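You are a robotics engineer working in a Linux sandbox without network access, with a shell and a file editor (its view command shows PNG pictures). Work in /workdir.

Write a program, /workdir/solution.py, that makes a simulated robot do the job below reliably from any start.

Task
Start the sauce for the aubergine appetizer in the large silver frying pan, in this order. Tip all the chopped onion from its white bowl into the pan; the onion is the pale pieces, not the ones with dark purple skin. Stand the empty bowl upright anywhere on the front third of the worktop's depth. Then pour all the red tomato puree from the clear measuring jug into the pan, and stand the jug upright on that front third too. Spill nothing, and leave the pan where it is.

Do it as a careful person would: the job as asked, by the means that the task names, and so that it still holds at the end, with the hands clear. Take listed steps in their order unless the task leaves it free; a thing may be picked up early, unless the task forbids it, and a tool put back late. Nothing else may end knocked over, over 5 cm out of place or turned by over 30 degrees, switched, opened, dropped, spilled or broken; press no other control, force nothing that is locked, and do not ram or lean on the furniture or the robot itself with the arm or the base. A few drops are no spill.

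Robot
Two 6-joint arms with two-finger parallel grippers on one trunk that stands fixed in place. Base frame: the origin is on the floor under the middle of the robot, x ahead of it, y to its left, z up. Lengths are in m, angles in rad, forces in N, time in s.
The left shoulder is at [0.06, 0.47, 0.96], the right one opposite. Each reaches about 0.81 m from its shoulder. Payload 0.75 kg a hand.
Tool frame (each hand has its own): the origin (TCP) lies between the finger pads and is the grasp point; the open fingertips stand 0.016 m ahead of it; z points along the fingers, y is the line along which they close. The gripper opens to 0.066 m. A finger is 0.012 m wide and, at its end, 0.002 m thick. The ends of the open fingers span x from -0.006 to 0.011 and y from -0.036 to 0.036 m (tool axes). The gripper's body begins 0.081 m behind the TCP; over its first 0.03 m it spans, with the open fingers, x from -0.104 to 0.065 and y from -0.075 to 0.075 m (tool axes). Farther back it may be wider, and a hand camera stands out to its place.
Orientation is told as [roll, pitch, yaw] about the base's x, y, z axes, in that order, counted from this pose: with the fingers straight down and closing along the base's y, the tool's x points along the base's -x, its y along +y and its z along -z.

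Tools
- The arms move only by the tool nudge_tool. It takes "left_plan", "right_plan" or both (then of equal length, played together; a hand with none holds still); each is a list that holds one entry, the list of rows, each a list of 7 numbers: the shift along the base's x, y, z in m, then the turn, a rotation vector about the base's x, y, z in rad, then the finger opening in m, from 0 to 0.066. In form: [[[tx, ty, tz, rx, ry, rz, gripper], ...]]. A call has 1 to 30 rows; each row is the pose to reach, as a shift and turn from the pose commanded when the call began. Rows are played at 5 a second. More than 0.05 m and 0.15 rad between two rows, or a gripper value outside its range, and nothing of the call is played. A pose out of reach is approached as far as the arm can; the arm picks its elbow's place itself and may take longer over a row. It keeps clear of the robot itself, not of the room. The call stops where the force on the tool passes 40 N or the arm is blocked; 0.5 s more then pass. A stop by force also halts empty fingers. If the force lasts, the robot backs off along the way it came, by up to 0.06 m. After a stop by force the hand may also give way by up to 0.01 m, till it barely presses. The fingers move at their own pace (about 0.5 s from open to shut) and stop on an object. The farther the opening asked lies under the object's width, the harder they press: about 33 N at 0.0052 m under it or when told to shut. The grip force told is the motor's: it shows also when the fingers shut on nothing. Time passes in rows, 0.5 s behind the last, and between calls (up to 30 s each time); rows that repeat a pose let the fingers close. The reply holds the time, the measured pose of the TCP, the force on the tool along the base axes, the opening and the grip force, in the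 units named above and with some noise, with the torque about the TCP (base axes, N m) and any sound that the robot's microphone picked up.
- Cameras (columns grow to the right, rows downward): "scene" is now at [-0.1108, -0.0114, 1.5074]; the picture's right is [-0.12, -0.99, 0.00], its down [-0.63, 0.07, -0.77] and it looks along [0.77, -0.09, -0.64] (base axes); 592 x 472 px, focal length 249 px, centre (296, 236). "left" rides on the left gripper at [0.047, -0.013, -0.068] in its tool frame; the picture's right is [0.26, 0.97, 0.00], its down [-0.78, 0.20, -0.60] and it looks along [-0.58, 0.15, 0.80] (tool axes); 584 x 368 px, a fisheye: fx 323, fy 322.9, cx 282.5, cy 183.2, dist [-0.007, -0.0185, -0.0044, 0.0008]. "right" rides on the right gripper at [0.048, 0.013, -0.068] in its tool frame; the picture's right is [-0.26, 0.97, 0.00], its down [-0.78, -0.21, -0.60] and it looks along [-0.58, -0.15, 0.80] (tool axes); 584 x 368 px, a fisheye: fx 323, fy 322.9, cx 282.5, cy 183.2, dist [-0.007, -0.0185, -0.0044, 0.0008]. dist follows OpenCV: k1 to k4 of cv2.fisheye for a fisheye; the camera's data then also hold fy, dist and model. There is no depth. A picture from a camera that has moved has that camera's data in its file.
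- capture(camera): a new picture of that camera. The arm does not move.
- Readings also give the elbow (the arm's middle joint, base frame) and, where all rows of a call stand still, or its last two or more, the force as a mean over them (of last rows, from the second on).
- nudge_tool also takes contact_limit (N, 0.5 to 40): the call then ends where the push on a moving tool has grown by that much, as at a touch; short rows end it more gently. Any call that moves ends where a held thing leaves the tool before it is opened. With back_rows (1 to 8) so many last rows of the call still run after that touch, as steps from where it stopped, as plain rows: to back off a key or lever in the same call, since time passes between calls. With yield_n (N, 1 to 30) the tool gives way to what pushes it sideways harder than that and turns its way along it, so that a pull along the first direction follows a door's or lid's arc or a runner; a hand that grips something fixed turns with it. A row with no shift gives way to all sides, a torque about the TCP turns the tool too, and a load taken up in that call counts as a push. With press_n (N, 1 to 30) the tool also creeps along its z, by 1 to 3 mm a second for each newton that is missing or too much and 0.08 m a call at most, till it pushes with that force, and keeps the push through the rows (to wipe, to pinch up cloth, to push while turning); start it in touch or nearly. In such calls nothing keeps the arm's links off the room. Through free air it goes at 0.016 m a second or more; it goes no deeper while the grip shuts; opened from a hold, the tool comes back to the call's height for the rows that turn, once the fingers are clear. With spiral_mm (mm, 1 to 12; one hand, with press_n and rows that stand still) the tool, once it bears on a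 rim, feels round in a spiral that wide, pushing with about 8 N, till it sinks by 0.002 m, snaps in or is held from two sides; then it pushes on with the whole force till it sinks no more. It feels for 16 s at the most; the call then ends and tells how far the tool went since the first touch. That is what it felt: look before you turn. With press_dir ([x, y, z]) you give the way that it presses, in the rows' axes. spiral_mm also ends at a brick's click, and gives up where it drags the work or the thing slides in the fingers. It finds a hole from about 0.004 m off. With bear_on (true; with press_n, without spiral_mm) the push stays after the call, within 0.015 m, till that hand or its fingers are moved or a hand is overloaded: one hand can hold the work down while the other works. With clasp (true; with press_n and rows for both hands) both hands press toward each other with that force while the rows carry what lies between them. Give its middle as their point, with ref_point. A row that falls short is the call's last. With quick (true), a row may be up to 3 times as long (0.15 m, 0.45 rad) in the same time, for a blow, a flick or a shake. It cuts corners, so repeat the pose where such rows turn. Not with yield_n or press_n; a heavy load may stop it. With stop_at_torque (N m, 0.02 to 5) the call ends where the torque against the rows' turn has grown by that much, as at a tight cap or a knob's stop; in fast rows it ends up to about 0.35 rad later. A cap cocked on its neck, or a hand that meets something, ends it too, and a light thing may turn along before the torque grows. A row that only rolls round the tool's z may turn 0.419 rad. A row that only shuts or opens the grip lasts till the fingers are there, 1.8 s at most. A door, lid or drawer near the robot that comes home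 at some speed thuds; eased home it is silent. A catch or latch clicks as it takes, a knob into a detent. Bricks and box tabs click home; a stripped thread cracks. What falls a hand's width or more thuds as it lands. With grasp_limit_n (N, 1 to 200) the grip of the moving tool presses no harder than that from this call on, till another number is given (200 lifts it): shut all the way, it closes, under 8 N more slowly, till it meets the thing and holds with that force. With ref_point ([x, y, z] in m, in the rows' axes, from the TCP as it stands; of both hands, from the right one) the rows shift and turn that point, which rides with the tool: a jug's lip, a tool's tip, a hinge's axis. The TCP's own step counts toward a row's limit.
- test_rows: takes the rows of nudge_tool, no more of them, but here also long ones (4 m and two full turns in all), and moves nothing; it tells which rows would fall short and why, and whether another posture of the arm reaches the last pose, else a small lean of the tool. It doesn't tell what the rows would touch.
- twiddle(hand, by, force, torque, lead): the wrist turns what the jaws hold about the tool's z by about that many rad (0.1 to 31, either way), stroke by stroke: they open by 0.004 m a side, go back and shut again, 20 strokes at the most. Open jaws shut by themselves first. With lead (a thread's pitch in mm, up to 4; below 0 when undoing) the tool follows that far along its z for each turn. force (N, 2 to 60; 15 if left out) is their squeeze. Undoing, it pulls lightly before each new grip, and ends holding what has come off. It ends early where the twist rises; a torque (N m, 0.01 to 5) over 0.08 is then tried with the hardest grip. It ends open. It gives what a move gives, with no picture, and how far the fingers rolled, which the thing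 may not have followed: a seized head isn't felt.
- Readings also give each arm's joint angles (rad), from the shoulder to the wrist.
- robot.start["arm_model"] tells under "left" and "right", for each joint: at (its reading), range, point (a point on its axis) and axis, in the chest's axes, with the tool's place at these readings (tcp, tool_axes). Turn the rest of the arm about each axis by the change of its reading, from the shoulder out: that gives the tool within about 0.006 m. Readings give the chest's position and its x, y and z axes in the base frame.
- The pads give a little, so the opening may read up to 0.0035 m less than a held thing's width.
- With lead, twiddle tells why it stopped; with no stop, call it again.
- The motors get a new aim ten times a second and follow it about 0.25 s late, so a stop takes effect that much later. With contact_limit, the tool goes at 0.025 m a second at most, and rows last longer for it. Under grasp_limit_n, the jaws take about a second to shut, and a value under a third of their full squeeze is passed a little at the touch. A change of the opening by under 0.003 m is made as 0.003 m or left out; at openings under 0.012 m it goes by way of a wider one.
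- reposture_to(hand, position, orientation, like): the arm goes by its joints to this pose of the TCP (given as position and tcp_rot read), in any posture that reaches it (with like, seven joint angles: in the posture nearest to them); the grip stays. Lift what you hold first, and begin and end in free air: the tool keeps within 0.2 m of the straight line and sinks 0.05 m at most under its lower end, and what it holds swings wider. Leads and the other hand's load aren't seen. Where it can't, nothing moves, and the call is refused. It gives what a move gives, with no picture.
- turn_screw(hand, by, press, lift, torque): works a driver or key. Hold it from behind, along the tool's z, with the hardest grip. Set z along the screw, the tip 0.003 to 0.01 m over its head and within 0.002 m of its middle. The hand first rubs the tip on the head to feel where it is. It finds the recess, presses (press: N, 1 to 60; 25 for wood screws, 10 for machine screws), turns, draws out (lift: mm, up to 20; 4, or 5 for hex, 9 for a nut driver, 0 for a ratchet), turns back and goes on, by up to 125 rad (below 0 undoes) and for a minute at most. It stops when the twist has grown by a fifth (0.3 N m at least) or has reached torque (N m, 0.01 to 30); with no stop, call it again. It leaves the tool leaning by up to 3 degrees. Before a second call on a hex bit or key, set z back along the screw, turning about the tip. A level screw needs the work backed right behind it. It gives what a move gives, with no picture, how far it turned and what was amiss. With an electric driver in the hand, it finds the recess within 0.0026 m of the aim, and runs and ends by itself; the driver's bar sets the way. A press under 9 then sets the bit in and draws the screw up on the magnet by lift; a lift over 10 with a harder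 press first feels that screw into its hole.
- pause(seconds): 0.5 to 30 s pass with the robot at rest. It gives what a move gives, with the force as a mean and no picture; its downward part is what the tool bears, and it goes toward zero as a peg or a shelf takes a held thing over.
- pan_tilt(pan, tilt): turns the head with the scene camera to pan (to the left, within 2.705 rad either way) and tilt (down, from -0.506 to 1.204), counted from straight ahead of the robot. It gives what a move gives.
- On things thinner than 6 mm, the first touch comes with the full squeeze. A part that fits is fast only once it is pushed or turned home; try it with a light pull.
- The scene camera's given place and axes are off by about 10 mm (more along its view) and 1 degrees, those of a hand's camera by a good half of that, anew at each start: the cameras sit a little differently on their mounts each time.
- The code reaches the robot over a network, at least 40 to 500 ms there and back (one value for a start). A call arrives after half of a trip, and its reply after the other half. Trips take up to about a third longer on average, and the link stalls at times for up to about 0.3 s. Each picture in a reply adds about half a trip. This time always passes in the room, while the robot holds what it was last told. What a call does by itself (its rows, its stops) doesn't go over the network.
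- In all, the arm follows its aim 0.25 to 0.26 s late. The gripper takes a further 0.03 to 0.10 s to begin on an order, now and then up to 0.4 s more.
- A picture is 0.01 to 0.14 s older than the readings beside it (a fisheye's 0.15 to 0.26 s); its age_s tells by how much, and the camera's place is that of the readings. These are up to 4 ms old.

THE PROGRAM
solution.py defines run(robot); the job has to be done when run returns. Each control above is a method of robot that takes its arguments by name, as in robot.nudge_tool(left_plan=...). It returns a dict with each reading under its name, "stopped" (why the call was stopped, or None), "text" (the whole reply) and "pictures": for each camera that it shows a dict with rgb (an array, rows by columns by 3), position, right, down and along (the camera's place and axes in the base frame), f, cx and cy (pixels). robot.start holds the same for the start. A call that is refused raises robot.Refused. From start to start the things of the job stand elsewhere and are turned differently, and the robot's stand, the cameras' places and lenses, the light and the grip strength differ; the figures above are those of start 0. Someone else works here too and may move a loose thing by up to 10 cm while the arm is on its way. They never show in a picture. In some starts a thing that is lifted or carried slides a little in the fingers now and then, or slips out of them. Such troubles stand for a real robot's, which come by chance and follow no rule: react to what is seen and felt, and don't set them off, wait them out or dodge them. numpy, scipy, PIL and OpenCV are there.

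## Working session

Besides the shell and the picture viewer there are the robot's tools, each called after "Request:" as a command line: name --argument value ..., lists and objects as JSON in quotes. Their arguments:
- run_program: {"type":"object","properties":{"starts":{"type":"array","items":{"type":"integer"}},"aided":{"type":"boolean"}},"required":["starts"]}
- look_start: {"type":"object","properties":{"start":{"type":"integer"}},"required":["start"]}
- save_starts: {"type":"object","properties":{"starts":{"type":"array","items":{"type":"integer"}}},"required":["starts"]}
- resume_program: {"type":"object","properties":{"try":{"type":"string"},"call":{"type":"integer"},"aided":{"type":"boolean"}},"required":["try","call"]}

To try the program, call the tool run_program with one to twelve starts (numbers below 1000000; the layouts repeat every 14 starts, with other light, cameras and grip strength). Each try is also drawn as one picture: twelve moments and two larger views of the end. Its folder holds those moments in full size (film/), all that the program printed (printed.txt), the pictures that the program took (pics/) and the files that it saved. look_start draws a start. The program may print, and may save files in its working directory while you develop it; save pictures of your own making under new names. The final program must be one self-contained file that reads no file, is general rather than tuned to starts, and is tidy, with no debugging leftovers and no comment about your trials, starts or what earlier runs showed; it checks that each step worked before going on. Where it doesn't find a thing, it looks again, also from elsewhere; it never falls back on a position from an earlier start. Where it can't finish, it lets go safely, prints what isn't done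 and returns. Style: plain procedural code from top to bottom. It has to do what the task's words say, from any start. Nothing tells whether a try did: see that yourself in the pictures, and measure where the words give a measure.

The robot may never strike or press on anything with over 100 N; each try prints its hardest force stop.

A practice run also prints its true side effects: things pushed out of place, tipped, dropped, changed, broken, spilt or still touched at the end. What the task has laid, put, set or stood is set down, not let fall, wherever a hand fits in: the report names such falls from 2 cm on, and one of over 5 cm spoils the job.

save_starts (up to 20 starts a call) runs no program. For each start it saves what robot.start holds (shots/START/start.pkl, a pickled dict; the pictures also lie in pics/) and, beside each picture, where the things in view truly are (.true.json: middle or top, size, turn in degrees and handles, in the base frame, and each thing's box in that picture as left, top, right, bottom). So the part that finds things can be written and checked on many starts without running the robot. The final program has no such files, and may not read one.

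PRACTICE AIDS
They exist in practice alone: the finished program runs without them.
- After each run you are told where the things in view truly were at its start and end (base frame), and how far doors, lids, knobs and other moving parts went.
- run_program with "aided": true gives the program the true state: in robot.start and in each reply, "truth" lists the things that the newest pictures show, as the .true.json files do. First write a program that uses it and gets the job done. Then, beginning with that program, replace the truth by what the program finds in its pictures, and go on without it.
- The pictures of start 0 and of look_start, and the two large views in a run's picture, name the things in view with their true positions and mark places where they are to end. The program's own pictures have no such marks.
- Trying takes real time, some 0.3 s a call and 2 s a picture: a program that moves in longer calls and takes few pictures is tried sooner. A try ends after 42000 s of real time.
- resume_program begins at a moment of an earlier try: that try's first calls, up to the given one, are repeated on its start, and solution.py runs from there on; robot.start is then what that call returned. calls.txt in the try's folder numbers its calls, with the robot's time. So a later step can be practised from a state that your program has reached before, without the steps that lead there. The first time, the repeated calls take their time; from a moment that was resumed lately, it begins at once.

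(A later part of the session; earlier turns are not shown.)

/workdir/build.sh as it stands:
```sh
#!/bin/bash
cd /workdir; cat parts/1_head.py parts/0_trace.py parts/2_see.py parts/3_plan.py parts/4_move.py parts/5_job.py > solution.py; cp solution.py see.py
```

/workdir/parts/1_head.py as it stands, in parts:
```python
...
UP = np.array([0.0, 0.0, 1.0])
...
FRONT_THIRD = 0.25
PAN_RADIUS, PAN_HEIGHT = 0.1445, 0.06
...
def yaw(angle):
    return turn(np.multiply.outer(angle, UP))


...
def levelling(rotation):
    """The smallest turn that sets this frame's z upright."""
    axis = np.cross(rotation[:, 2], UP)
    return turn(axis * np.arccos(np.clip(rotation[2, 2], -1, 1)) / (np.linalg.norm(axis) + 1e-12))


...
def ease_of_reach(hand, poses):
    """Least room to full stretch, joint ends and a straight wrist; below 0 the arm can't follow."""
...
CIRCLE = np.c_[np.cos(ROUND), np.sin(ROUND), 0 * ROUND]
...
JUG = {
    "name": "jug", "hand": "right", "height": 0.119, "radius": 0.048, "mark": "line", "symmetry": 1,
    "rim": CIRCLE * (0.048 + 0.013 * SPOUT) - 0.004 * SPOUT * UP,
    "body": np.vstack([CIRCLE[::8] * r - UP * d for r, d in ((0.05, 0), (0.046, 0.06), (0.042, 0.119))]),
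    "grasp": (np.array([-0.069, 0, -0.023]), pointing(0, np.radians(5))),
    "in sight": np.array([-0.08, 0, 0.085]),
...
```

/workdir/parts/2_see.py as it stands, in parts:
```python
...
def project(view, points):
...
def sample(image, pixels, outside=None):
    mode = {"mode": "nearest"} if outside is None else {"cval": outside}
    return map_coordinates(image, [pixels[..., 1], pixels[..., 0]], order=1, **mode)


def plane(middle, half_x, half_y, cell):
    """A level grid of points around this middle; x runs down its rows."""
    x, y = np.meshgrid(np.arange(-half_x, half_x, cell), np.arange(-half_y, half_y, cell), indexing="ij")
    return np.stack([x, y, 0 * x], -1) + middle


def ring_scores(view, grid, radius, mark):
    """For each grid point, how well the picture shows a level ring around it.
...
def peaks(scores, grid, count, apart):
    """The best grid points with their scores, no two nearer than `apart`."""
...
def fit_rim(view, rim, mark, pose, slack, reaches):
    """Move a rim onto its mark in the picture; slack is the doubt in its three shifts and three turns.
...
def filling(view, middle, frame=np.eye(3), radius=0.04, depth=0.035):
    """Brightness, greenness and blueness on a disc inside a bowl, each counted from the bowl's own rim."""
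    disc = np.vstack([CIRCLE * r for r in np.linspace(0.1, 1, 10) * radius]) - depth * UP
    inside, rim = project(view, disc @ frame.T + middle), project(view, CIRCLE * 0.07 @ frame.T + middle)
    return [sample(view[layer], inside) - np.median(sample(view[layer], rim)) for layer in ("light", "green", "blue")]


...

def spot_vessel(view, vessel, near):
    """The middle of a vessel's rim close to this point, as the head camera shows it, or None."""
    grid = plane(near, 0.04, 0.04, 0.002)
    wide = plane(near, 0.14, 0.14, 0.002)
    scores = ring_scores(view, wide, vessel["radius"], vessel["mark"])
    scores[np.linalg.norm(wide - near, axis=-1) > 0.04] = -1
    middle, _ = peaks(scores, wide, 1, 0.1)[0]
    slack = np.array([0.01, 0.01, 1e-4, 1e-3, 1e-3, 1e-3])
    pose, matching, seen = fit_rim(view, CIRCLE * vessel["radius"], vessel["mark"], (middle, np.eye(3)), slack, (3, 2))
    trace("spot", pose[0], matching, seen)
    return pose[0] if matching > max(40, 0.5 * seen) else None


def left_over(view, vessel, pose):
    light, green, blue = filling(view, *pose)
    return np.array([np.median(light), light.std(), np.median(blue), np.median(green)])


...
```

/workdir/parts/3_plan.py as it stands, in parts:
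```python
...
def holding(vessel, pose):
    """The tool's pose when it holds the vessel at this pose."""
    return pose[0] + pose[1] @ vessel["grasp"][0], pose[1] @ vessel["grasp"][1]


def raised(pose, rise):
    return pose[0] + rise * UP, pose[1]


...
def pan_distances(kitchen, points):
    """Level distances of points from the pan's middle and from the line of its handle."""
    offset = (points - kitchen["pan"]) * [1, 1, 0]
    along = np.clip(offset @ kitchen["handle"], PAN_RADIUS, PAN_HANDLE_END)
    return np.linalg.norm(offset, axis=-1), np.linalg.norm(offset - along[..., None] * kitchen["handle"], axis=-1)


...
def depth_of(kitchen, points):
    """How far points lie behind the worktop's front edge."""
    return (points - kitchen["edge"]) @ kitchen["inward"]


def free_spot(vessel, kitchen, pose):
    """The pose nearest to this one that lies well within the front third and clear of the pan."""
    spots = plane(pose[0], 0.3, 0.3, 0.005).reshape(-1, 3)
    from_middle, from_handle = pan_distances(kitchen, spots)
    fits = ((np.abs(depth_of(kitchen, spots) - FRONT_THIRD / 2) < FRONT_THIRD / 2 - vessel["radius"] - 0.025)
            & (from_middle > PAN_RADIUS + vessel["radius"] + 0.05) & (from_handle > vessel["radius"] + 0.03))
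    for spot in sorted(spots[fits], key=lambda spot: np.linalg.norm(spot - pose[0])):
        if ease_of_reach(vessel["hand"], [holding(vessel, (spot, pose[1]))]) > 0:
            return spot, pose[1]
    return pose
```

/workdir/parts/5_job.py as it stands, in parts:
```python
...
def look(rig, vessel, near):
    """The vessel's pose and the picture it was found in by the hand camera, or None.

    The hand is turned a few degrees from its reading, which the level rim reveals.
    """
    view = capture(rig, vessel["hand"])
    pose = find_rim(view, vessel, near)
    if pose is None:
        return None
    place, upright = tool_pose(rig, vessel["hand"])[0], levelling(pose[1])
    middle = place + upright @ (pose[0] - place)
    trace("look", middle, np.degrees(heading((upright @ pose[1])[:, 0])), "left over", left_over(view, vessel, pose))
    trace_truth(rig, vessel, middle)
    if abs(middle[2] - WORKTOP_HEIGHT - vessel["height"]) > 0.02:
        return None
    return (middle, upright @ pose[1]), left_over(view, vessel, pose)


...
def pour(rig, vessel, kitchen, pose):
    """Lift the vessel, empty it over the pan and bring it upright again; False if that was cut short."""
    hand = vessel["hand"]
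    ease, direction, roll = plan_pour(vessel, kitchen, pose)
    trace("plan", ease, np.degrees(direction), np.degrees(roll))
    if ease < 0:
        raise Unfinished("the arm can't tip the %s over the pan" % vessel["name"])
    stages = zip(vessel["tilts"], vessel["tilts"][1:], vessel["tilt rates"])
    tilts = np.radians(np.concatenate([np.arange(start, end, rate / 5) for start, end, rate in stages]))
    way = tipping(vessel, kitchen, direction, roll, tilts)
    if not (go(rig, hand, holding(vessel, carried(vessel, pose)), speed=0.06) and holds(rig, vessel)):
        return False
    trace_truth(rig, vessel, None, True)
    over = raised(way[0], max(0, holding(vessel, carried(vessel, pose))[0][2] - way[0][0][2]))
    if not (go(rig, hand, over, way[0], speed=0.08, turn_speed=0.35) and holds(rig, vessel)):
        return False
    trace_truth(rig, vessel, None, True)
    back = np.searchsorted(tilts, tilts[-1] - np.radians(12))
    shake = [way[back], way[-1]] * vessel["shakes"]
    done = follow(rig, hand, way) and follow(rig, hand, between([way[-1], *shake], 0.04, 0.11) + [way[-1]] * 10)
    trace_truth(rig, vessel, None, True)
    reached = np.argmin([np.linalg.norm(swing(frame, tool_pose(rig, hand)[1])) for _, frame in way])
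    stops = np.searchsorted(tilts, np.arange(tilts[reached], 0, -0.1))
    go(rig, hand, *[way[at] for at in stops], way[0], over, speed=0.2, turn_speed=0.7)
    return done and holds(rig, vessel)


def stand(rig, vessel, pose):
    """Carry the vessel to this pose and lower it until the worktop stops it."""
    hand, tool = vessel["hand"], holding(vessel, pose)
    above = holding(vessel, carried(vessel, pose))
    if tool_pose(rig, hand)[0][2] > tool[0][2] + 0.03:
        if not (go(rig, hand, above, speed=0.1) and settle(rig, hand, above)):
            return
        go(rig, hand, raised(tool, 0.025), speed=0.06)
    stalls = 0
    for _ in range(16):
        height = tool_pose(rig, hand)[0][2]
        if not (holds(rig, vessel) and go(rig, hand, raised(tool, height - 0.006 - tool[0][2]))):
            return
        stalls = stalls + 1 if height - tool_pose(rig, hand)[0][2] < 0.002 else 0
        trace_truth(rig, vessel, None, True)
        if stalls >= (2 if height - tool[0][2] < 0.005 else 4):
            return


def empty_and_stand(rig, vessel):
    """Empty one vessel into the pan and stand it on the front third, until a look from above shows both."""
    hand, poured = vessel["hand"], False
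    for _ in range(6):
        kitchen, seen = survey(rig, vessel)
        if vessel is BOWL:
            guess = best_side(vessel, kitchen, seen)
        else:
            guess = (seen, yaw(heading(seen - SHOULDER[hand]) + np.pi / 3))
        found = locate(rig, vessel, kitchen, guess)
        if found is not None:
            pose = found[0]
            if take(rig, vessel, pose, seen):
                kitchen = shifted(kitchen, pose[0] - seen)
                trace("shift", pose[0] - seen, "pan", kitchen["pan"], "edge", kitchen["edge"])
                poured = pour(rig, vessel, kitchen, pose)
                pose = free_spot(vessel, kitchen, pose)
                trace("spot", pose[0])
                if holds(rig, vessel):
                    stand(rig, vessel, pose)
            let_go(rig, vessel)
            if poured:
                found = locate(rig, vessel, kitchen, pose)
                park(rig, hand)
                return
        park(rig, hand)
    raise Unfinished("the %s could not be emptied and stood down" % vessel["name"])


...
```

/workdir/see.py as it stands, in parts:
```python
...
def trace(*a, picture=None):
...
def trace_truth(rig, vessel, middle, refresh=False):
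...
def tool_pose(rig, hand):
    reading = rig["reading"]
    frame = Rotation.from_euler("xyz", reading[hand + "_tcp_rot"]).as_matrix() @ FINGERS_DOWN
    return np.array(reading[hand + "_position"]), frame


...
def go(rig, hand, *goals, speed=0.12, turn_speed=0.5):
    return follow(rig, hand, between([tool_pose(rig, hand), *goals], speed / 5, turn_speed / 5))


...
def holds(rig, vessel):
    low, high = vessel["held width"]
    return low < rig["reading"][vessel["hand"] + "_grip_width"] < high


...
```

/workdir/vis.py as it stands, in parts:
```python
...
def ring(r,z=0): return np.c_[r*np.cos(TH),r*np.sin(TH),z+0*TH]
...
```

View /workdir/v/m.png

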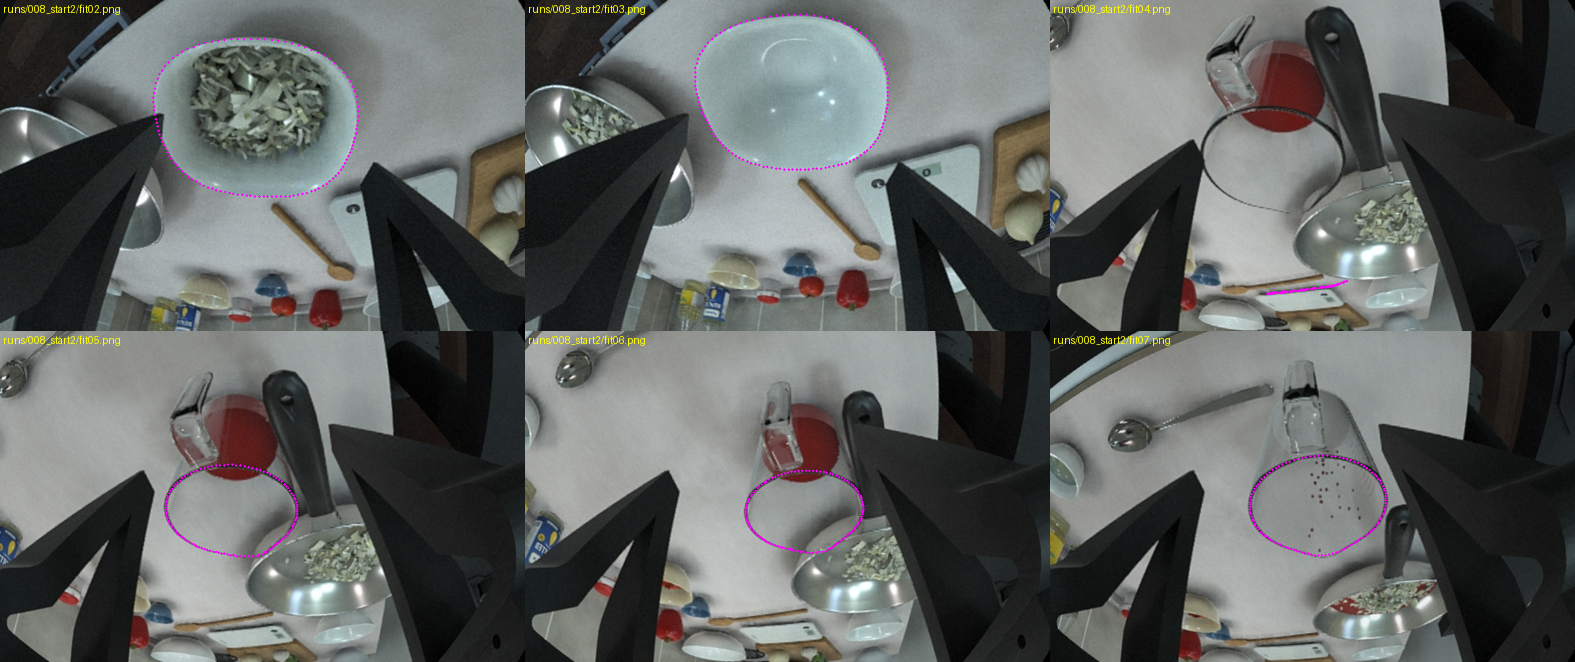

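```bash
cd /workdir; python3 - <<'E'
s=open('parts/1_head.py').read()
s=s.replace('np.array([-0.069, 0, -0.023])','np.array([-0.067, 0, -0.017])')
open('parts/1_head.py','w').write(s)

s=open('parts/2_see.py').read()
a=s.index('def spot_vessel')
s=s[:a]+'''def rings_near(view, vessel, near, within, count):
    """The likeliest middles of this vessel's rim within a distance of a point, with their scores."""
    grid = plane(near, within + 0.1, within + 0.1, 0.002)
    scores = ring_scores(view, grid, vessel["radius"], vessel["mark"])
    scores[np.linalg.norm(grid - near, axis=-1) > within] = -1
    return peaks(scores, grid, count, 0.03)


def spot_vessel(view, vessel, near, within=0.04):
    """The middle of a vessel's rim close to this point, as the head camera shows it, or None."""
    middle, score = rings_near(view, vessel, near, within, 1)[0]
    slack = np.array([0.01, 0.01, 1e-4, 1e-3, 1e-3, 1e-3])
    pose, matching, seen = fit_rim(view, CIRCLE * vessel["radius"], vessel["mark"], (middle, np.eye(3)), slack, (3, 2))
    trace("spot", pose[0], score, matching, seen)
    return pose[0] if matching > max(40, 0.5 * seen) else None


def find_rim(view, vessel, near):
    """Search a hand camera's picture for a vessel's rim. Gives its pose as the camera is told to stand, or None."""
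    def best(rim, poses, reaches):
        fits = [fit_rim(view, rim, vessel["mark"], pose, slack, reaches) for pose in poses]
        return max(fits, key=lambda fit: fit[1] * (fit[0][1][2, 2] > 0.98))

    slack = np.array([0.015, 0.015, 0.012, 0.07, 0.07, 0.2])
    rings = [ring for rise in (-0.012, 0, 0.012) for ring in rings_near(view, vessel, near + rise * UP, 0.07, 2)]
    rings = sorted(rings, key=lambda ring: -ring[1])[:4]
    middle, frame = best(CIRCLE * vessel["radius"], [(middle, np.eye(3)) for middle, _ in rings], (12, 8, 5))[0]
    angles = np.arange(0, 2 * np.pi / vessel["symmetry"], np.pi / 8)
    pose = best(vessel["rim"], [(middle, levelling(frame).T @ yaw(angle)) for angle in angles], (10, 5, 3))[0]
    pose, matching, seen = best(vessel["rim"], [pose], (4, 3))
    trace("rim", pose[0], np.degrees(Rotation.from_matrix(pose[1]).as_euler("zyx"))[::-1], matching, seen, picture=(view, vessel["rim"], pose))
    return pose if matching > max(55, 0.75 * seen) and pose[1][2, 2] > 0.98 else None


def covered_share(view, vessel, pose):
    """How much of the vessel's inside a hand camera sees covered by onion or puree."""
    if vessel is JUG:
        floor = DISC * 0.04 - (vessel["height"] - 0.008) * UP
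        return sample(view["red"], project(view, floor @ pose[1].T + pose[0])).mean()
    blue = cv2.GaussianBlur(view["blue"], (0, 0), 2)
    inside, rim = (sample(blue, project(view, points @ pose[1].T + pose[0])) for points in (DISC * 0.064, CIRCLE * 0.068))
    return np.mean(inside < np.median(rim) - 0.05)


'''
s=s.replace('''    disc = np.vstack([CIRCLE * r for r in np.linspace(0.1, 1, 10) * radius]) - depth * UP
''','''    disc = DISC * radius - depth * UP
''')
open('parts/2_see.py','w').write(s)

s=open('parts/1_head.py').read()
s=s.replace('''SPOUT = ''','''DISC = np.vstack([CIRCLE * np.sqrt(share) for share in np.linspace(0.02, 1, 25)])
SPOUT = ''')
open('parts/1_head.py','w').write(s)

s=open('parts/3_plan.py').read()
a=s.index('def free_spot')
s=s[:a]+'''def free_spot(vessel, kitchen, pose):
    """The pose close to this one that best keeps within the front third and clear of the pan."""
    spots = plane(pose[0], 0.3, 0.3, 0.005).reshape(-1, 3)
    from_middle, from_handle = pan_distances(kitchen, spots)
    outside = np.abs(depth_of(kitchen, spots) - FRONT_THIRD / 2) + vessel["radius"] + 0.02 - FRONT_THIRD / 2
    crowded = np.maximum(PAN_RADIUS + 0.05 - from_middle, 0.037 - from_handle) + vessel["radius"]
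    costs = np.linalg.norm(spots - pose[0], axis=1) + 4 * np.maximum(outside, 0) + 3 * np.maximum(crowded, 0)
    for spot in spots[np.argsort(costs)[:2000]]:
        if ease_of_reach(vessel["hand"], [holding(vessel, (spot, pose[1]))]) > 0:
            return spot, pose[1]
    return pose


'''
open('parts/3_plan.py','w').write(s)

s=open('parts/5_job.py').read()
s=s.replace('''"left over", left_over(view, vessel, pose))''','''"covered", covered_share(view, vessel, pose))''').replace('''left_over(view, vessel, pose)
''','''covered_share(view, vessel, pose) > 0.02
''')
s=s.replace('''    go(rig, hand, *[way[at] for at in stops], way[0], over, speed=0.2, turn_speed=0.7)
''','''    go(rig, hand, *[raised(way[at], 0.03) for at in stops], raised(over, 0.01), speed=0.2, turn_speed=0.6)
''')
a=s.index('    stalls = 0'); b=s.index('def empty_and_stand')
s=s[:a]+'''    stalls, owed = 0, 0.0
    for _ in range(16):
        height = tool_pose(rig, hand)[0][2]
        if not (holds(rig, vessel) and go(rig, hand, raised(tool, height - 0.006 - tool[0][2]))):
            return
        sunk = height - tool_pose(rig, hand)[0][2]
        stalls, owed = (stalls + 1 if sunk < 0.002 else 0), owed + 0.006 - sunk
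        if stalls >= (2 if height - tool[0][2] < 0.008 else 3):
            break
    trace_truth(rig, vessel, None, True)
    go(rig, hand, raised(tool_pose(rig, hand), np.clip(owed - 0.005, 0, 0.02)))
    trace_truth(rig, vessel, None, True)


'''+s[b:]
open('parts/5_job.py','w').write(s)
E
./build.sh; cat > show.sh <<'E'
#!/bin/bash
sed -e 's/ F \[[^]]*\]//' -e 's/ q \[[^]]*\]//' "$1"/printed.txt | cut -c1-${2:-150}
E
chmod +x show.sh
```

```text
(no output)
```

Request:
run_program --starts '[14,15,17,21]' --aided true

```text
start 14: the program ran to its end; ended at 120 s after 85 calls; force stops 0; side effects: tomato jug tipped; spilled 157 ml or g; tomato jug was dropped, not set down; something was spilt; picture: runs/009_start14/film.png
truly, at the start (base frame, m): onion bowl middle [0.574, 0.279, 0.895], turned 169.0 degrees; frying pan middle [0.55, -0.103, 0.905], turned -90.0 degrees; worktop top [0.582, 0.264, 0.86], turned -90.0 degrees; tomato jug middle [0.615, -0.282, 0.92], turned -90.0 degrees
truly, at the end (base frame, m): onion bowl middle [0.57, 0.287, 0.895], turned 161.0 degrees; frying pan middle [0.548, -0.102, 0.905], turned -91.0 degrees; worktop top [0.582, 0.264, 0.86], turned -90.0 degrees; tomato jug middle [0.595, -0.356, 0.914], turned 177.0 degrees; oven temperature knob middle [0.432, -0.607, 0.811], turned to 0.0 degrees (shut 0.0, open 250.0); oven mode knob middle [0.432, -0.722, 0.811], turned to 0.0 degrees (shut 0.0, open 120.0)
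truly, parts that move: oven temperature knob turns from 0 (shut) to 250 (open) degrees: 0 at the start, 0 to 0 on the way, 0 at the end; oven mode knob turns from 0 (shut) to 120 (open) degrees: 0 at the start, 0 to 0 on the way, 0 at the end; kitchen scale tare button slides from 0 (shut) to 2 (open) mm: -0 at the start, -0 to -0 on the way, -0 at the end; top narrow drawer slides from 0 (shut) to 380 (open) mm: 0 at the start, 0 to 0 on the way, 0 at the end; second narrow drawer slides from 0 (shut) to 380 (open) mm: 0 at the start, 0 to 0 on the way, 0 at the end
616, -0.261, 0.979]
t92.6 r [ 0.606 -0.341  0.952] err [  0  -3 -15] [0 1 0] F [13 -4 -1] q [-0.1  0.9  1.1  1.4  1.6 -2. ] w 0.056 0 
t93.6 r [ 0.607 -0.338  0.952] err [  0   0 -15] [0 2 0] F [12 -3 -8] q [-0.1  0.9  1.1  1.5  1.6 -2. ] w 0.056 0 
t94.6 r [ 0.607 -0.338  0.963] err [ 0  1 -4] [0 1 0] F [ 2 -1 -9] q [-0.1  0.9  1.1  1.5  1.6 -2. ] w 0.056 0 
t95.4 r [ 0.607 -0.337  0.967] err [0 1 1] [0 0 0] F [ 2  0 -9] q [-0.1  0.9  1.1  1.5  1.6 -2. ] w 0.056 0 
t97.2 r [ 0.606 -0.337  0.969] err [0 0 2] [0 0 0] F [ 1  0 -3] q [-0.1  0.9  1.1  1.5  1.6 -2. ] w 0.021 27 
   TRUE [0.607, -0.277, 0.92] yaw -96.0 tilt 0 [0.86, 0.98] ('ERR', [1.0, -5.0, 4.0])
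   . shift [-0.006, -0.011, 0.004] pan [0.544, -0.009, 0.917] edge [0.439, 0.087, 0.83]
   . plan 0.655 123.934 30.0
t100.1 r [ 0.614 -0.336  1.075] err [ 8  2 -7] [0 1 0] F [ 4  0 -9] q [-0.1  0.8  0.9  1.5  1.6 -1.7] w 0.0235 0 
   TRUE [0.617, -0.343, 0.934] yaw -147.0 tilt 85 [0.851, 1.017] 
t101.1 r [ 0.613 -0.335  1.084] err [  51 -168    6] [ 0  0 -6] F [-2  1  0] q [-0.1  0.8  0.9  1.5  1.6 -1.7] w 0.0 21 stopped in row 1 (right hand): the held thing left the tool; the commanded pose is now the measured one
   . spot [0.619, -0.271, 0.983]
t102.9 r [ 0.613 -0.336  1.084] err [0 0 0] [0 0 0] F [0 0 2] q [-0.1  0.8  0.9  1.5  1.6 -1.7] w 0.0557 0 
t104.5 r [ 0.608 -0.394  1.092] err [-3  1  3] [0 0 0] F [-27   6  -3] q [-0.2  0.8  0.8  1.5  1.8 -1.7] w 0.0557 0 
t105.3 r [ 0.611 -0.395  1.091] err [0 0 2] [0 0 0] F [-27   6  -2] q [-0.2  0.8  0.8  1.5  1.8 -1.6] w 0.0557 0 
t109.3 r [ 0.362 -0.554  1.161] err [ 2 -4  1] [0 0 1] F [10 -7  6] q [-0.7 -0.6  2.1  0.9  1.1 -1.2] w 0.0655 0 
   . jug? [0.18, -0.85, 0.979] 0.0
   . survey [0.445, 0.098, 0.83] [1.0, 0.0, 0.0] [0.549, 0.002, 0.919] [-0.052, -0.999, 0.0] None
   . jug? [0.18, -0.85, 0.979] 0.0
   . survey [0.445, 0.098, 0.83] [1.0, 0.0, 0.0] [0.551, 0.004, 0.917] [0.0, -1.0, 0.0] None
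   . jug? [0.18, -0.85, 0.979] 0.0
   . survey [0.445, 0.098, 0.83] [1.0, 0.0, 0.0] [0.55, -0.001, 0.92] [0.0, -1.0, 0.0] None
   . jug? [0.18, -0.85, 0.979] 0.0
   . survey [0.45, 0.098, 0.83] [1.0, 0.0, 0.0] [0.551, 0.002, 0.921] [0.0, -1.0, 0.0] None
   . jug? [0.18, -0.85, 0.979] 0.0
   . survey [0.44, 0.098, 0.83] [1.0, 0.0, 0.0] [0.549, 0.005, 0.917] [0.0, -1.0, 0.0] None
   . jug? [0.18, -0.85, 0.979] 0.0
   . survey [0.445, 0.098, 0.83] [1.0, 0.0, 0.0] [0.549, -0.003, 0.92] [0.0, -1.0, 0.0] None
Not done: the worktop, the pan or the jug can't be seen

start 15: the program ran to its end; ended at 155 s after 102 calls; force stops 0; side effects: none; picture: runs/009_start15/film.png
truly, at the start (base frame, m): onion bowl middle [0.556, 0.276, 0.895], turned 27.0 degrees; frying pan middle [0.5, -0.103, 0.905], turned -90.0 degrees; worktop top [0.532, 0.264, 0.86], turned -90.0 degrees; tomato jug middle [0.565, -0.282, 0.92], turned -90.0 degrees
truly, at the end (base frame, m): onion bowl middle [0.554, 0.283, 0.895], turned 30.0 degrees; frying pan middle [0.5, -0.103, 0.905], turned -90.0 degrees; worktop top [0.532, 0.264, 0.86], turned -90.0 degrees; tomato jug middle [0.581, -0.28, 0.92], turned -90.0 degrees; oven temperature knob middle [0.382, -0.607, 0.811], turned to 0.0 degrees (shut 0.0, open 250.0); oven mode knob middle [0.382, -0.722, 0.811], turned to 0.0 degrees (shut 0.0, open 120.0); aubergine bowl middle [0.53, 0.8, 0.903], turned -90.0 degrees
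truly, parts that move: oven temperature knob turns from 0 (shut) to 250 (open) degrees: 0 at the start, 0 to 0 on the way, 0 at the end; oven mode knob turns from 0 (shut) to 120 (open) degrees: 0 at the start, 0 to 0 on the way, 0 at the end; kitchen scale tare button slides from 0 (shut) to 2 (open) mm: -0 at the start, -0 to -0 on the way, -0 at the end; top narrow drawer slides from 0 (shut) to 380 (open) mm: 0 at the start, 0 to 0 on the way, 0 at the end; second narrow drawer slides from 0 (shut) to 380 (open) mm: 0 at the start, 0 to 0 on the way, 0 at the end
-0.083, 1.047] yaw 153.0 tilt 140 [0.945, 1.149] 
t128.2 r [ 0.534 -0.166  1.097] err [5 0 5] [-2  1 -1] F [6 2 4] q [ 0.2  0.6  1.1  1.5  1.5 -1.7] w 0.0211 25 
   . spot [0.583, -0.273, 0.981]
t130.7 r [ 0.58  -0.339  1.075] err [-1  1 -7] [1 1 0] F [-24   3  -4] q [-0.1  0.7  1.2  1.5  1.7 -1.8] w 0.0211 25 
t131.5 r [ 0.582 -0.342  1.081] err [ 0 -2 -1] [0 0 0] F [-23   5  -4] q [-0.1  0.7  1.1  1.5  1.7 -1.8] w 0.0211 25 
t133.7 r [ 0.582 -0.342  0.998] err [ 0 -2  9] [ 0 -1  0] F [ 6 -2  4] q [-0.1  0.8  1.2  1.4  1.6 -2. ] w 0.0211 25 
t134.4 r [ 0.582 -0.341  0.994] err [ 0 -1  2] [ 0 -1  0] F [11 -4  4] q [-0.1  0.8  1.2  1.4  1.6 -2. ] w 0.0211 25 
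t135.2 r [ 0.582 -0.341  0.993] err [ 1 -1  6] [0 0 0] F [-4 -2  8] q [-0.1  0.8  1.2  1.5  1.6 -2. ] w 0.0211 25 
t135.9 r [ 0.582 -0.341  0.993] err [ 1 -1  6] [1 0 0] F [-2 -4 12] q [-0.1  0.8  1.2  1.5  1.6 -2. ] w 0.0211 25 
t136.7 r [ 0.58  -0.337  0.979] err [-2  3 -8] [-1  1  0] F [ 6 -3  8] q [-0.1  0.8  1.2  1.4  1.6 -2. ] w 0.0215 26 
t137.6 r [ 0.58  -0.337  0.97 ] err [-2  3 -3] [-1  1  1] F [-7  0  5] q [-0.1  0.8  1.3  1.4  1.6 -2. ] w 0.0215 25 
t138.4 r [ 0.582 -0.34   0.964] err [0 1 0] [0 0 0] F [-7  0  6] q [-0.1  0.8  1.3  1.4  1.6 -2.1] w 0.0215 26 
t139.3 r [ 0.582 -0.34   0.964] err [0 1 6] [0 0 0] F [-1  0  8] q [-0.1  0.8  1.3  1.4  1.6 -2.1] w 0.0215 25 
t140.2 r [ 0.582 -0.34   0.964] err [1 0 6] [ 1 -1  0] F [-13   1  12] q [-0.1  0.8  1.3  1.4  1.6 -2.1] w 0.0215 26 
   TRUE [0.582, -0.282, 0.92] yaw -90.0 tilt 1 [0.859, 0.981] 
t141.1 r [ 0.583 -0.34   0.964] err [ 0  0 -9] [0 0 0] F [-2  0  7] q [-0.1  0.8  1.3  1.4  1.6 -2.1] w 0.0215 26 
   TRUE [0.582, -0.282, 0.92] yaw -90.0 tilt 1 [0.859, 0.982] 
t143.5 r [ 0.583 -0.34   0.964] err [0 0 0] [0 0 0] F [-5  1  0] q [-0.1  0.8  1.2  1.4  1.6 -2.1] w 0.0555 0 
t145.1 r [ 0.579 -0.4    0.961] err [-2  0 -7] [-1  1  0] F [-22   6   3] q [-0.2  0.8  1.2  1.4  1.7 -2.1] w 0.0555 0 
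t146.4 r [ 0.587 -0.402  1.018] err [  5  -1 -21] [0 3 0] F [-4  1 -7] q [-0.2  0.8  1.1  1.4  1.8 -1.9] w 0.0555 0 
t149.8 r [ 0.554 -0.364  1.072] err [-3 -1 22] [0 0 3] F [-28  -3 -15] q [ 0.1  0.5  0.8  0.2  1.8 -1.2] w 0.0659 0 
   . rim [0.582, -0.271, 0.982] [-0.458, -0.929, 84.775] 114 120
   . look [0.581, -0.27, 0.982] 84.779 covered 0.0
   TRUE [0.581, -0.28, 0.92] yaw -90.0 tilt 0 [0.86, 0.98] ('ERR', [-0.0, -1.0, 3.0])
t154.5 r [ 0.362 -0.553  1.163] err [ 2 -3  3] [ 0  1 -1] F [11 -5  6] q [-0.7 -0.6  2.1  0.9  1.1 -1.1] w 0.0659 0

start 17: the program ran to its end; ended at 164 s after 108 calls; force stops 0; side effects: none; picture: runs/009_start17/film.png
truly, at the start (base frame, m): onion bowl middle [0.567, 0.223, 0.895], turned 7.0 degrees; frying pan middle [0.5, -0.153, 0.905], turned -90.0 degrees; worktop top [0.532, 0.214, 0.86], turned -90.0 degrees; tomato jug middle [0.565, -0.332, 0.92], turned -90.0 degrees
truly, at the end (base frame, m): onion bowl middle [0.547, 0.214, 0.895], turned 11.0 degrees; frying pan middle [0.5, -0.153, 0.905], turned -90.0 degrees; worktop top [0.532, 0.214, 0.86], turned -90.0 degrees; tomato jug middle [0.58, -0.255, 0.92], turned -46.0 degrees; aubergine bowl middle [0.53, 0.75, 0.903], turned -90.0 degrees; oven temperature knob middle [0.382, -0.657, 0.811], turned to 0.0 degrees (shut 0.0, open 250.0)
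truly, parts that move: oven temperature knob turns from 0 (shut) to 250 (open) degrees: 0 at the start, 0 to 0 on the way, 0 at the end; oven mode knob turns from 0 (shut) to 120 (open) degrees: 0 at the start, 0 to 0 on the way, 0 at the end; kitchen scale tare button slides from 0 (shut) to 2 (open) mm: -0 at the start, -0 to -0 on the way, -0 at the end; top narrow drawer slides from 0 (shut) to 380 (open) mm: 0 at the start, 0 to 0 on the way, 0 at the end; second narrow drawer slides from 0 (shut) to 380 (open) mm: 0 at the start, 0 to 0 on the way, 0 at the end
6 r [ 0.582 -0.388  0.953] err [-1  1  0] [0 0 0] F [ 0 -1  3] q [-0.2  1.   1.   1.4  1.9 -2. ] w 0.0182 22 
t141.3 r [ 0.582 -0.388  0.948] err [0 0 1] [0 0 0] F [-22   4   6] q [-0.2  1.   1.   1.4  1.9 -2. ] w 0.0182 22 
t142.1 r [ 0.583 -0.389  0.946] err [ 1 -1  5] [0 0 0] F [-22   4   7] q [-0.2  1.   0.9  1.4  1.9 -2. ] w 0.0182 22 
t142.9 r [ 0.583 -0.39   0.943] err [ 1 -1  2] [ 0 -1  0] F [-20   2   8] q [-0.2  1.   0.9  1.4  1.9 -2. ] w 0.0182 22 
t143.7 r [ 0.582 -0.389  0.932] err [ 0 -1 -4] [0 0 0] F [ 1 -2  5] q [-0.2  1.   0.9  1.3  1.9 -2. ] w 0.0182 22 
t144.5 r [ 0.582 -0.389  0.928] err [0 0 1] [-1  0  0] F [ 2 -3  5] q [-0.2  1.   0.9  1.3  1.9 -2. ] w 0.0182 22 
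t145.3 r [ 0.583 -0.388  0.927] err [1 0 5] [0 0 0] F [-12  -1   9] q [-0.2  1.   0.9  1.4  1.9 -2. ] w 0.0182 22 
t146.1 r [ 0.582 -0.388  0.919] err [ 0  0 -2] [ 0 -1  0] F [ 4 -3  8] q [-0.2  1.   0.9  1.3  1.8 -2.1] w 0.0182 22 
t146.8 r [ 0.583 -0.388  0.917] err [0 0 4] [0 0 0] F [-17   2  12] q [-0.2  1.   0.9  1.3  1.8 -2. ] w 0.0182 22 
t147.6 r [ 0.583 -0.388  0.917] err [0 0 6] [0 0 0] F [-8 -1 18] q [-0.2  1.   0.9  1.3  1.8 -2. ] w 0.0182 22 
   TRUE [0.569, -0.326, 0.932] yaw -86.0 tilt 48 [0.834, 1.031] 
t148.5 r [ 0.583 -0.388  0.917] err [  0   0 -12] [0 0 0] F [12 -4  8] q [-0.2  1.   0.9  1.3  1.8 -2. ] w 0.0182 22 
   TRUE [0.569, -0.326, 0.932] yaw -86.0 tilt 48 [0.834, 1.031] 
t150.2 r [ 0.583 -0.388  0.917] err [0 0 0] [0 0 0] F [12 -3  8] q [-0.2  1.   0.9  1.3  1.8 -2. ] w 0.056 0 
t151.7 r [ 0.589 -0.44   0.917] err [-3  7 -6] [0 1 0] F [-24   9   6] q [-0.3  1.2  0.7  1.3  2.  -1.9] w 0.056 0 
t153.5 r [ 0.597 -0.451  1.014] err [  5  -3 -25] [0 3 0] F [ 2  0 -6] q [-0.3  1.1  0.5  1.5  2.  -1.6] w 0.056 0 
t156.8 r [ 0.563 -0.416  1.055] err [ 1 -1  4] [0 2 3] F [ 1  1 -7] q [ 0.   0.6  0.7  0.2  1.8 -1.4] w 0.0661 0 
   . rim [0.554, -0.249, 0.982] [0.036, -0.636, 133.238] 105 120
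   . look [0.553, -0.249, 0.982] 133.238 covered 0.0
   TRUE [0.58, -0.255, 0.92] yaw -46.0 tilt 0 [0.86, 0.98] ('ERR', [-19.0, -2.0, 3.0])
t159.0 r [ 0.549 -0.342  1.056] err [-1  0  4] [-1  0  0] F [28  5 10] q [ 0.2  0.5  0.8  0.2  1.7 -1.3] w 0.0661 0 
   . rim [0.561, -0.241, 0.984] [0.489, -1.094, 135.406] 105 120
   . look [0.56, -0.241, 0.983] 135.401 covered 0.0
   TRUE [0.58, -0.255, 0.92] yaw -46.0 tilt 0 [0.86, 0.98] ('ERR', [-13.0, 6.0, 3.0])
t164.0 r [ 0.358 -0.55   1.176] err [-2  0 16] [-1  0 -2] F [ 8 -5  7] q [-0.7 -0.6  2.1  0.8  1.  -1.1] w 0.0661 0

start 21: the program ran to its end; ended at 50 s after 38 calls; force stops 0; side effects: none; picture: runs/009_start21/film.png
truly, at the start (base frame, m): onion bowl middle [0.618, 0.218, 0.895], turned 3.0 degrees; frying pan middle [0.55, -0.153, 0.905], turned -90.0 degrees; worktop top [0.582, 0.214, 0.86], turned -90.0 degrees; tomato jug middle [0.615, -0.332, 0.92], turned -90.0 degrees
truly, at the end (base frame, m): onion bowl middle [0.618, 0.218, 0.895], turned 3.0 degrees; frying pan middle [0.55, -0.153, 0.905], turned -90.0 degrees; worktop top [0.582, 0.214, 0.86], turned -90.0 degrees; tomato jug middle [0.615, -0.332, 0.92], turned -90.0 degrees; oven temperature knob middle [0.432, -0.657, 0.811], turned to 0.0 degrees (shut 0.0, open 250.0); aubergine bowl middle [0.58, 0.75, 0.903], turned -90.0 degrees; oven mode knob middle [0.432, -0.772, 0.811], turned to 0.0 degrees (shut 0.0, open 120.0)
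truly, parts that move: oven temperature knob turns from 0 (shut) to 250 (open) degrees: 0 at the start, 0 to 0 on the way, 0 at the end; oven mode knob turns from 0 (shut) to 120 (open) degrees: 0 at the start, 0 to 0 on the way, 0 at the end; kitchen scale tare button slides from 0 (shut) to 2 (open) mm: -0 at the start, -0 to -0 on the way, -0 at the end
-7.46] [-0.176, -0.589, 0.105, 0.555] 0.171
   . mount right [-0.003, -0.0, -0.007]
   . bowl? [0.957, 0.08, 0.928] 0.402 0.209 0.27 0.005 -0.002 -0.468
   . bowl? [0.639, 0.209, 0.928] 0.355 -0.238 0.098 -0.086 -0.042 -0.415
   . spot [0.644, 0.212, 0.928] 0.355 49 120
   . survey [0.46, 0.097, 0.83] [1.0, -0.017, 0.0] [0.886, 0.6, 0.925] [0.743, 0.669, 0.0] None
   . bowl? [0.936, 0.086, 0.928] 0.408 0.279 0.216 0.002 -0.004 -0.311
   . bowl? [0.636, 0.215, 0.928] 0.383 -0.151 0.091 -0.073 -0.037 -0.332
   . spot [0.639, 0.218, 0.928] 0.384 64 120
   . survey [0.455, 0.097, 0.83] [1.0, -0.017, 0.0] [0.598, 0.821, 0.921] [0.309, 0.951, 0.0] [0.639, 0.218, 0.928]
t24.1 l [0.547 0.192 1.024] err [ 1 -1 -7] [ 1  1 -1] F [12 -8  7] q [ 0.6  0.6  0.8 -0.3  1.5  0.8] w 0.066 0 
   . rim [0.611, 0.219, 0.92] [-2.602, 3.31, 4.31] 81 96
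   . look [0.617, 0.223, 0.925] 4.235 covered 0.456
   TRUE [0.618, 0.218, 0.895] yaw 3.0 tilt 0 [0.86, 0.929] ('ERR', [-1.0, 5.0, -4.0])
t25.5 l [0.526 0.198 1.018] err [  2  -1 -10] [1 1 0] F [ 21 -15   6] q [ 0.6  0.5  1.  -0.3  1.4  0.9] w 0.066 0 
   . rim [0.61, 0.221, 0.92] [-2.572, 3.28, 4.464] 81 105
   . look [0.615, 0.226, 0.926] 4.391 covered 0.388
   TRUE [0.618, 0.218, 0.895] yaw 3.0 tilt 0 [0.86, 0.929] ('ERR', [-3.0, 8.0, -3.0])
t28.7 l [0.518 0.232 0.994] err [-4  2 18] [ 1 -2 -1] F [-6  9  0] q [ 0.8  0.5  1.3 -0.9  1.4  2.1] w 0.066 0 
t29.9 l [0.527 0.234 0.952] err [-1 -2  3] [0 0 0] F [ 1 -3  6] q [ 0.8  0.6  1.3 -0.9  1.3  2.2] w 0.0401 0 
t30.8 l [0.527 0.235 0.948] err [ 0 -1  0] [0 0 0] F [ 1 -4  5] q [ 0.8  0.6  1.3 -0.9  1.3  2.2] w 0.0401 0 
   . spot [0.65, 0.212, 0.928] 0.127 18 19
   . still there? None [0.639, 0.218, 0.928]
t32.5 l [0.526 0.235 0.947] err [-1  1 -1] [0 0 0] F [ 1 -3  4] q [ 0.8  0.6  1.3 -0.9  1.3  2.2] w 0.0401 0 
t34.1 l [0.497 0.207 0.966] err [  2   3 -21] [2 2 0] F [ 0  2 -8] q [ 0.8  0.6  1.3 -0.8  1.4  2.2] w 0.0401 0 
t34.9 l [0.496 0.203 0.986] err [ 1 -1 -2] [0 0 0] F [ 1  0 -8] q [ 0.8  0.5  1.3 -0.8  1.5  2.1] w 0.0401 0 
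t40.0 l [0.359 0.548 1.18 ] err [-1 -2 20] [-3  2 -1] F [ -3  -7 -10] q [-0.7 -0.6  2.   0.9  1.2 -1. ] w 0.066 0 
   . bowl? [0.954, 0.08, 0.928] 0.401 0.21 0.275 0.001 -0.003 -0.512
   . bowl? [0.648, 0.215, 0.928] 0.37 -0.219 0.091 -0.085 -0.042 -0.402
   . spot [0.649, 0.217, 0.928] 0.371 50 120
   . survey [0.465, 0.097, 0.83] [1.0, -0.017, 0.0] [0.885, 0.595, 0.925] [0.743, 0.669, 0.0] None
Not done: the worktop, the pan or the bowl can't be seen
```

```bash
cd /workdir; for s in 14 15 17; do echo "=== $s"; ./show.sh runs/009_start$s 135 | awk '/jug\?/{f=1} f' | grep -v -e '\. rim' -e '\. spot \[.*\] [0-9]' -e 'jug?' | head -$([ $s = 14 ] && echo 17 || echo 34) | grep -e TRUE -e look -e plan -e 'w 0.0[0-3]' ; done
```

```text
=== 14
   . look [0.609, -0.271, 0.983] 88.521 covered 0.734
   TRUE [0.615, -0.282, 0.92] yaw -90.0 tilt 0 [0.86, 0.98] ('ERR', [-6.0, 0.0, 3.0])
   . look [0.609, -0.271, 0.983] 87.934 covered 0.81
   TRUE [0.615, -0.282, 0.92] yaw -90.0 tilt 0 [0.86, 0.98] ('ERR', [-6.0, -0.0, 4.0])
t97.2 r [ 0.606 -0.337  0.969] err [0 0 2] [0 0 0] w 0.021 27 
   TRUE [0.607, -0.277, 0.92] yaw -96.0 tilt 0 [0.86, 0.98] ('ERR', [1.0, -5.0, 4.0])
=== 15
   . look [0.565, -0.273, 0.981] 86.309 covered 0.723
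   TRUE [0.565, -0.282, 0.92] yaw -90.0 tilt 0 [0.86, 0.98] ('ERR', [-0.0, -2.0, 1.0])
   . look [0.568, -0.273, 0.981] 89.034 covered 0.652
   TRUE [0.565, -0.282, 0.92] yaw -90.0 tilt 0 [0.86, 0.98] ('ERR', [3.0, -2.0, 1.0])
t98.0 r [ 0.567 -0.34   0.964] err [0 0 0] [0 0 0] w 0.0218 25 
   TRUE [0.566, -0.281, 0.92] yaw -89.0 tilt 0 [0.86, 0.98] ('ERR', [2.0, -3.0, 1.0])
   . plan 0.661 126.034 25.0
t100.7 r [ 0.573 -0.34   1.067] err [  6   0 -15] [-1  2  0] w 0.0215 26 
   TRUE [0.573, -0.308, 1.006] yaw -90.0 tilt 26 [0.92, 1.092] 
t104.0 r [ 0.524 -0.166  1.098] err [-6  0 20] [ 0 -2  1] w 0.0215 25 
   TRUE [0.52, -0.134, 1.038] yaw -79.0 tilt 26 [0.949, 1.126] 
t109.5 r [ 0.511 -0.128  1.105] err [  7   3 -12] [-1  3  3] w 0.0215 25 
t114.7 r [ 0.477 -0.096  1.085] err [-2  1 -1] [-1  1  0] w 0.0211 25 
t120.0 r [ 0.428 -0.038  1.06 ] err [-6 -4 15] [ 1 -1  1] w 0.0211 25 
t122.5 r [ 0.433 -0.033  1.045] err [-1  2  1] [ 0 -1  0] w 0.0211 24 
   TRUE [0.487, -0.083, 1.047] yaw 153.0 tilt 140 [0.945, 1.149] 
t128.2 r [ 0.534 -0.166  1.097] err [5 0 5] [-2  1 -1] w 0.0211 25 
t130.7 r [ 0.58  -0.339  1.075] err [-1  1 -7] [1 1 0] w 0.0211 25 
t131.5 r [ 0.582 -0.342  1.081] err [ 0 -2 -1] [0 0 0] w 0.0211 25 
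t133.7 r [ 0.582 -0.342  0.998] err [ 0 -2  9] [ 0 -1  0] w 0.0211 25 
t134.4 r [ 0.582 -0.341  0.994] err [ 0 -1  2] [ 0 -1  0] w 0.0211 25 
t135.2 r [ 0.582 -0.341  0.993] err [ 1 -1  6] [0 0 0] w 0.0211 25 
=== 17
   . look [0.556, -0.318, 0.98] 94.048 covered 0.645
   TRUE [0.565, -0.332, 0.92] yaw -90.0 tilt 0 [0.86, 0.98] ('ERR', [-9.0, 3.0, 1.0])
   . look [0.558, -0.322, 0.982] 98.392 covered 0.421
   TRUE [0.565, -0.332, 0.92] yaw -90.0 tilt 0 [0.86, 0.98] ('ERR', [-7.0, -1.0, 2.0])
t98.9 r [ 0.568 -0.388  0.965] err [-1  0  1] [0 0 0] w 0.0192 22 
   TRUE [0.565, -0.332, 0.92] yaw -88.0 tilt 0 [0.86, 0.98] ('ERR', [-7.0, -1.0, 2.0])
   . plan 0.7 124.392 20.0
t101.6 r [ 0.574 -0.388  1.07 ] err [  6   0 -12] [0 1 0] w 0.022 22 
   TRUE [0.572, -0.351, 1.009] yaw -85.0 tilt 23 [0.923, 1.095] 
t104.9 r [ 0.532 -0.211  1.083] err [-1  0  5] [-1 -1  1] w 0.022 22 
   TRUE [0.528, -0.175, 1.022] yaw -79.0 tilt 24 [0.934, 1.11] 
t110.4 r [ 0.509 -0.172  1.118] err [2 2 1] [-1  2  3] w 0.0203 22 
t115.5 r [ 0.479 -0.136  1.088] err [-4  2  2] [-1  0  1] w 0.0199 22 
t120.9 r [ 0.432 -0.077  1.06 ] err [-6 -4 18] [ 1 -1  2] w 0.0182 22 
t123.5 r [ 0.436 -0.071  1.042] err [-1  2  0] [-1  0  0] w 0.0182 22 
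   TRUE [0.481, -0.092, 0.996] yaw -164.0 tilt 99 [0.902, 1.091] 
t129.2 r [ 0.535 -0.212  1.094] err [3 0 2] [-2  1 -1] w 0.0182 22 
t131.8 r [ 0.583 -0.389  1.079] err [ 0 -1 -3] [0 1 0] w 0.0182 22 
t132.8 r [ 0.583 -0.389  1.081] err [ 0 -1 -1] [0 0 0] w 0.0182 22 
t135.0 r [ 0.581 -0.389  0.996] err [-1 -1  7] [ 0 -1  0] w 0.0182 23 
t135.7 r [ 0.581 -0.389  0.987] err [-1  0 -3] [0 0 0] w 0.0182 22 
t136.7 r [ 0.582 -0.388  0.983] err [0 0 2] [0 0 0] w 0.0182 21 
```

```bash
cd /workdir; for s in 14 15 17; do echo "=== $s"; ./show.sh runs/009_start$s 135 | awk '/jug\?/{exit} 1' | grep -e TRUE -e look -e plan -e mount -e survey -e shift | head -24; done; ls runs/009_start14/film runs/009_start14/pics | tr '\n' ' ' | cut -c1-1500
```

```text
=== 14
   . mount left [-0.005, -0.005, 0.006]
   . mount right [-0.006, 0.002, 0.003]
   . survey [0.445, 0.098, 0.83] [1.0, 0.0, 0.0] [0.554, 0.006, 0.914] [0.052, -0.999, 0.0] [0.573, 0.281, 0.928]
   . look [0.573, 0.279, 0.928] -11.754 covered 0.508
   TRUE [0.574, 0.279, 0.895] yaw 169.0 tilt 0 [0.86, 0.929] ('ERR', [-1.0, 0.0, -1.0])
   TRUE [0.574, 0.284, 0.895] yaw 165.0 tilt 1 [0.859, 0.932] ('ERR', [-1.0, -5.0, -1.0])
   . shift [-0.0, -0.002, 0.0] pan [0.553, 0.003, 0.914] edge [0.445, 0.095, 0.83]
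   . plan 1.484 -132.0 -30.0
   TRUE [0.573, 0.289, 0.945] yaw 163.0 tilt 5 [0.902, 0.988] 
   TRUE [0.611, 0.094, 0.993] yaw -179.0 tilt 9 [0.942, 1.044] 
   TRUE [0.548, 0.024, 1.027] yaw 108.0 tilt 127 [0.923, 1.132] 
   TRUE [0.573, 0.287, 0.895] yaw 161.0 tilt 0 [0.86, 0.929] 
   TRUE [0.571, 0.287, 0.895] yaw 161.0 tilt 0 [0.86, 0.929] 
   . look [0.57, 0.287, 0.93] 69.023 covered 0.0
   TRUE [0.57, 0.287, 0.895] yaw 161.0 tilt 0 [0.86, 0.929] ('ERR', [0.0, -0.0, 1.0])
=== 15
   . mount left [-0.006, 0.002, 0.009]
   . mount right [0.002, 0.008, -0.006]
   . survey [0.385, 0.098, 0.83] [1.0, 0.0, 0.0] [0.491, -0.015, 0.912] [0.052, -0.999, 0.0] [0.541, 0.253, 0.928]
   . look [0.556, 0.28, 0.932] 28.572 covered 0.528
   TRUE [0.556, 0.276, 0.895] yaw 27.0 tilt 0 [0.86, 0.929] ('ERR', [-0.0, 4.0, 3.0])
   . look [0.559, 0.282, 0.931] 28.505 covered 0.524
   TRUE [0.556, 0.276, 0.895] yaw 27.0 tilt 0 [0.86, 0.929] ('ERR', [3.0, 6.0, 2.0])
   TRUE [0.563, 0.283, 0.895] yaw 26.0 tilt 0 [0.86, 0.929] ('ERR', [-4.0, -1.0, 2.0])
   . shift [0.018, 0.029, 0.003] pan [0.509, 0.014, 0.912] edge [0.403, 0.127, 0.83]
   . plan 1.278 -132.0 -30.0
   TRUE [0.563, 0.293, 0.935] yaw 27.0 tilt 8 [0.887, 0.984] 
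   TRUE [0.573, 0.108, 0.983] yaw 46.0 tilt 10 [0.934, 1.033] 
   TRUE [0.52, 0.047, 1.037] yaw -126.0 tilt 128 [0.955, 1.119] 
   TRUE [0.562, 0.286, 0.895] yaw 31.0 tilt 1 [0.859, 0.93] 
   TRUE [0.555, 0.283, 0.895] yaw 30.0 tilt 0 [0.86, 0.929] 
   . look [0.556, 0.286, 0.928] 31.491 covered 0.0
   TRUE [0.554, 0.283, 0.895] yaw 30.0 tilt 0 [0.86, 0.929] ('ERR', [2.0, 3.0, -1.0])
=== 17
   . mount left [0.006, -0.002, -0.01]
   . mount right [-0.011, -0.003, -0.002]
   . survey [0.38, 0.098, 0.83] [1.0, 0.0, 0.0] [0.495, -0.045, 0.908] [0.052, -0.999, 0.0] [0.548, 0.226, 0.928]
   . look [0.562, 0.215, 0.931] 1.65 covered 0.507
   TRUE [0.567, 0.223, 0.895] yaw 7.0 tilt 0 [0.86, 0.929] ('ERR', [-5.0, -8.0, 2.0])
   . look [0.563, 0.216, 0.931] 1.546 covered 0.522
   TRUE [0.567, 0.223, 0.895] yaw 7.0 tilt 0 [0.86, 0.929] ('ERR', [-4.0, -7.0, 2.0])
   TRUE [0.563, 0.218, 0.895] yaw 5.0 tilt 1 [0.859, 0.932] ('ERR', [0.0, -2.0, 2.0])
   . shift [0.015, -0.01, 0.003] pan [0.51, -0.055, 0.908] edge [0.395, 0.088, 0.83]
   . plan 1.417 -138.0 -30.0
   TRUE [0.564, 0.218, 0.941] yaw 6.0 tilt 6 [0.896, 0.987] 
   TRUE [0.584, 0.029, 0.992] yaw 19.0 tilt 11 [0.941, 1.044] 
   TRUE [0.509, -0.038, 1.036] yaw -102.0 tilt 126 [0.937, 1.136] 
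   TRUE [0.55, 0.216, 0.897] yaw 6.0 tilt 4 [0.857, 0.936] 
   TRUE [0.548, 0.216, 0.898] yaw 7.0 tilt 6 [0.853, 0.943] 
   . look [0.539, 0.207, 0.933] 5.262 covered 0.0
   TRUE [0.547, 0.214, 0.895] yaw 11.0 tilt 0 [0.86, 0.929] ('ERR', [-8.0, -7.0, 4.0])
runs/009_start14/film: 00_0s.png 01_16s.png 02_25s.png 03_40s.png 04_56s.png 05_67s.png 06_79s.png 07_91s.png 08_100s.png 09_112s.png 10_116s.png 11_120s.png  runs/009_start14/pics: 000_left.json 000_left.png 000_right.json 000_right.png 000_scene.json 000_scene.png 002_left.json 002_left.png 005_right.json 005_right.png 007_scene.json 007_scene.png 010_left.json 010_left.png 014_scene.json 014_scene.png 018_scene.json 018_scene.png 020_scene.json 020_scene.png 022_scene.json 022_scene.png 027_scene.json 027_scene.png 048_scene.json 048_scene.png 050_scene.json 050_scene.png 056_left.json 056_left.png 059_scene.json 059_scene.png 061_right.json 061_right.png 064_right.json 064_right.png 069_scene.json 069_scene.png 076_scene.json 076_scene.png 078_scene.json 078_scene.png 086_scene.json 086_scene.png 088_scene.json 088_scene.png 090_scene.json 090_scene.png 092_scene.json 092_scene.png 094_scene.json 094_scene.png 096_scene.json 096_scene.png 
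```

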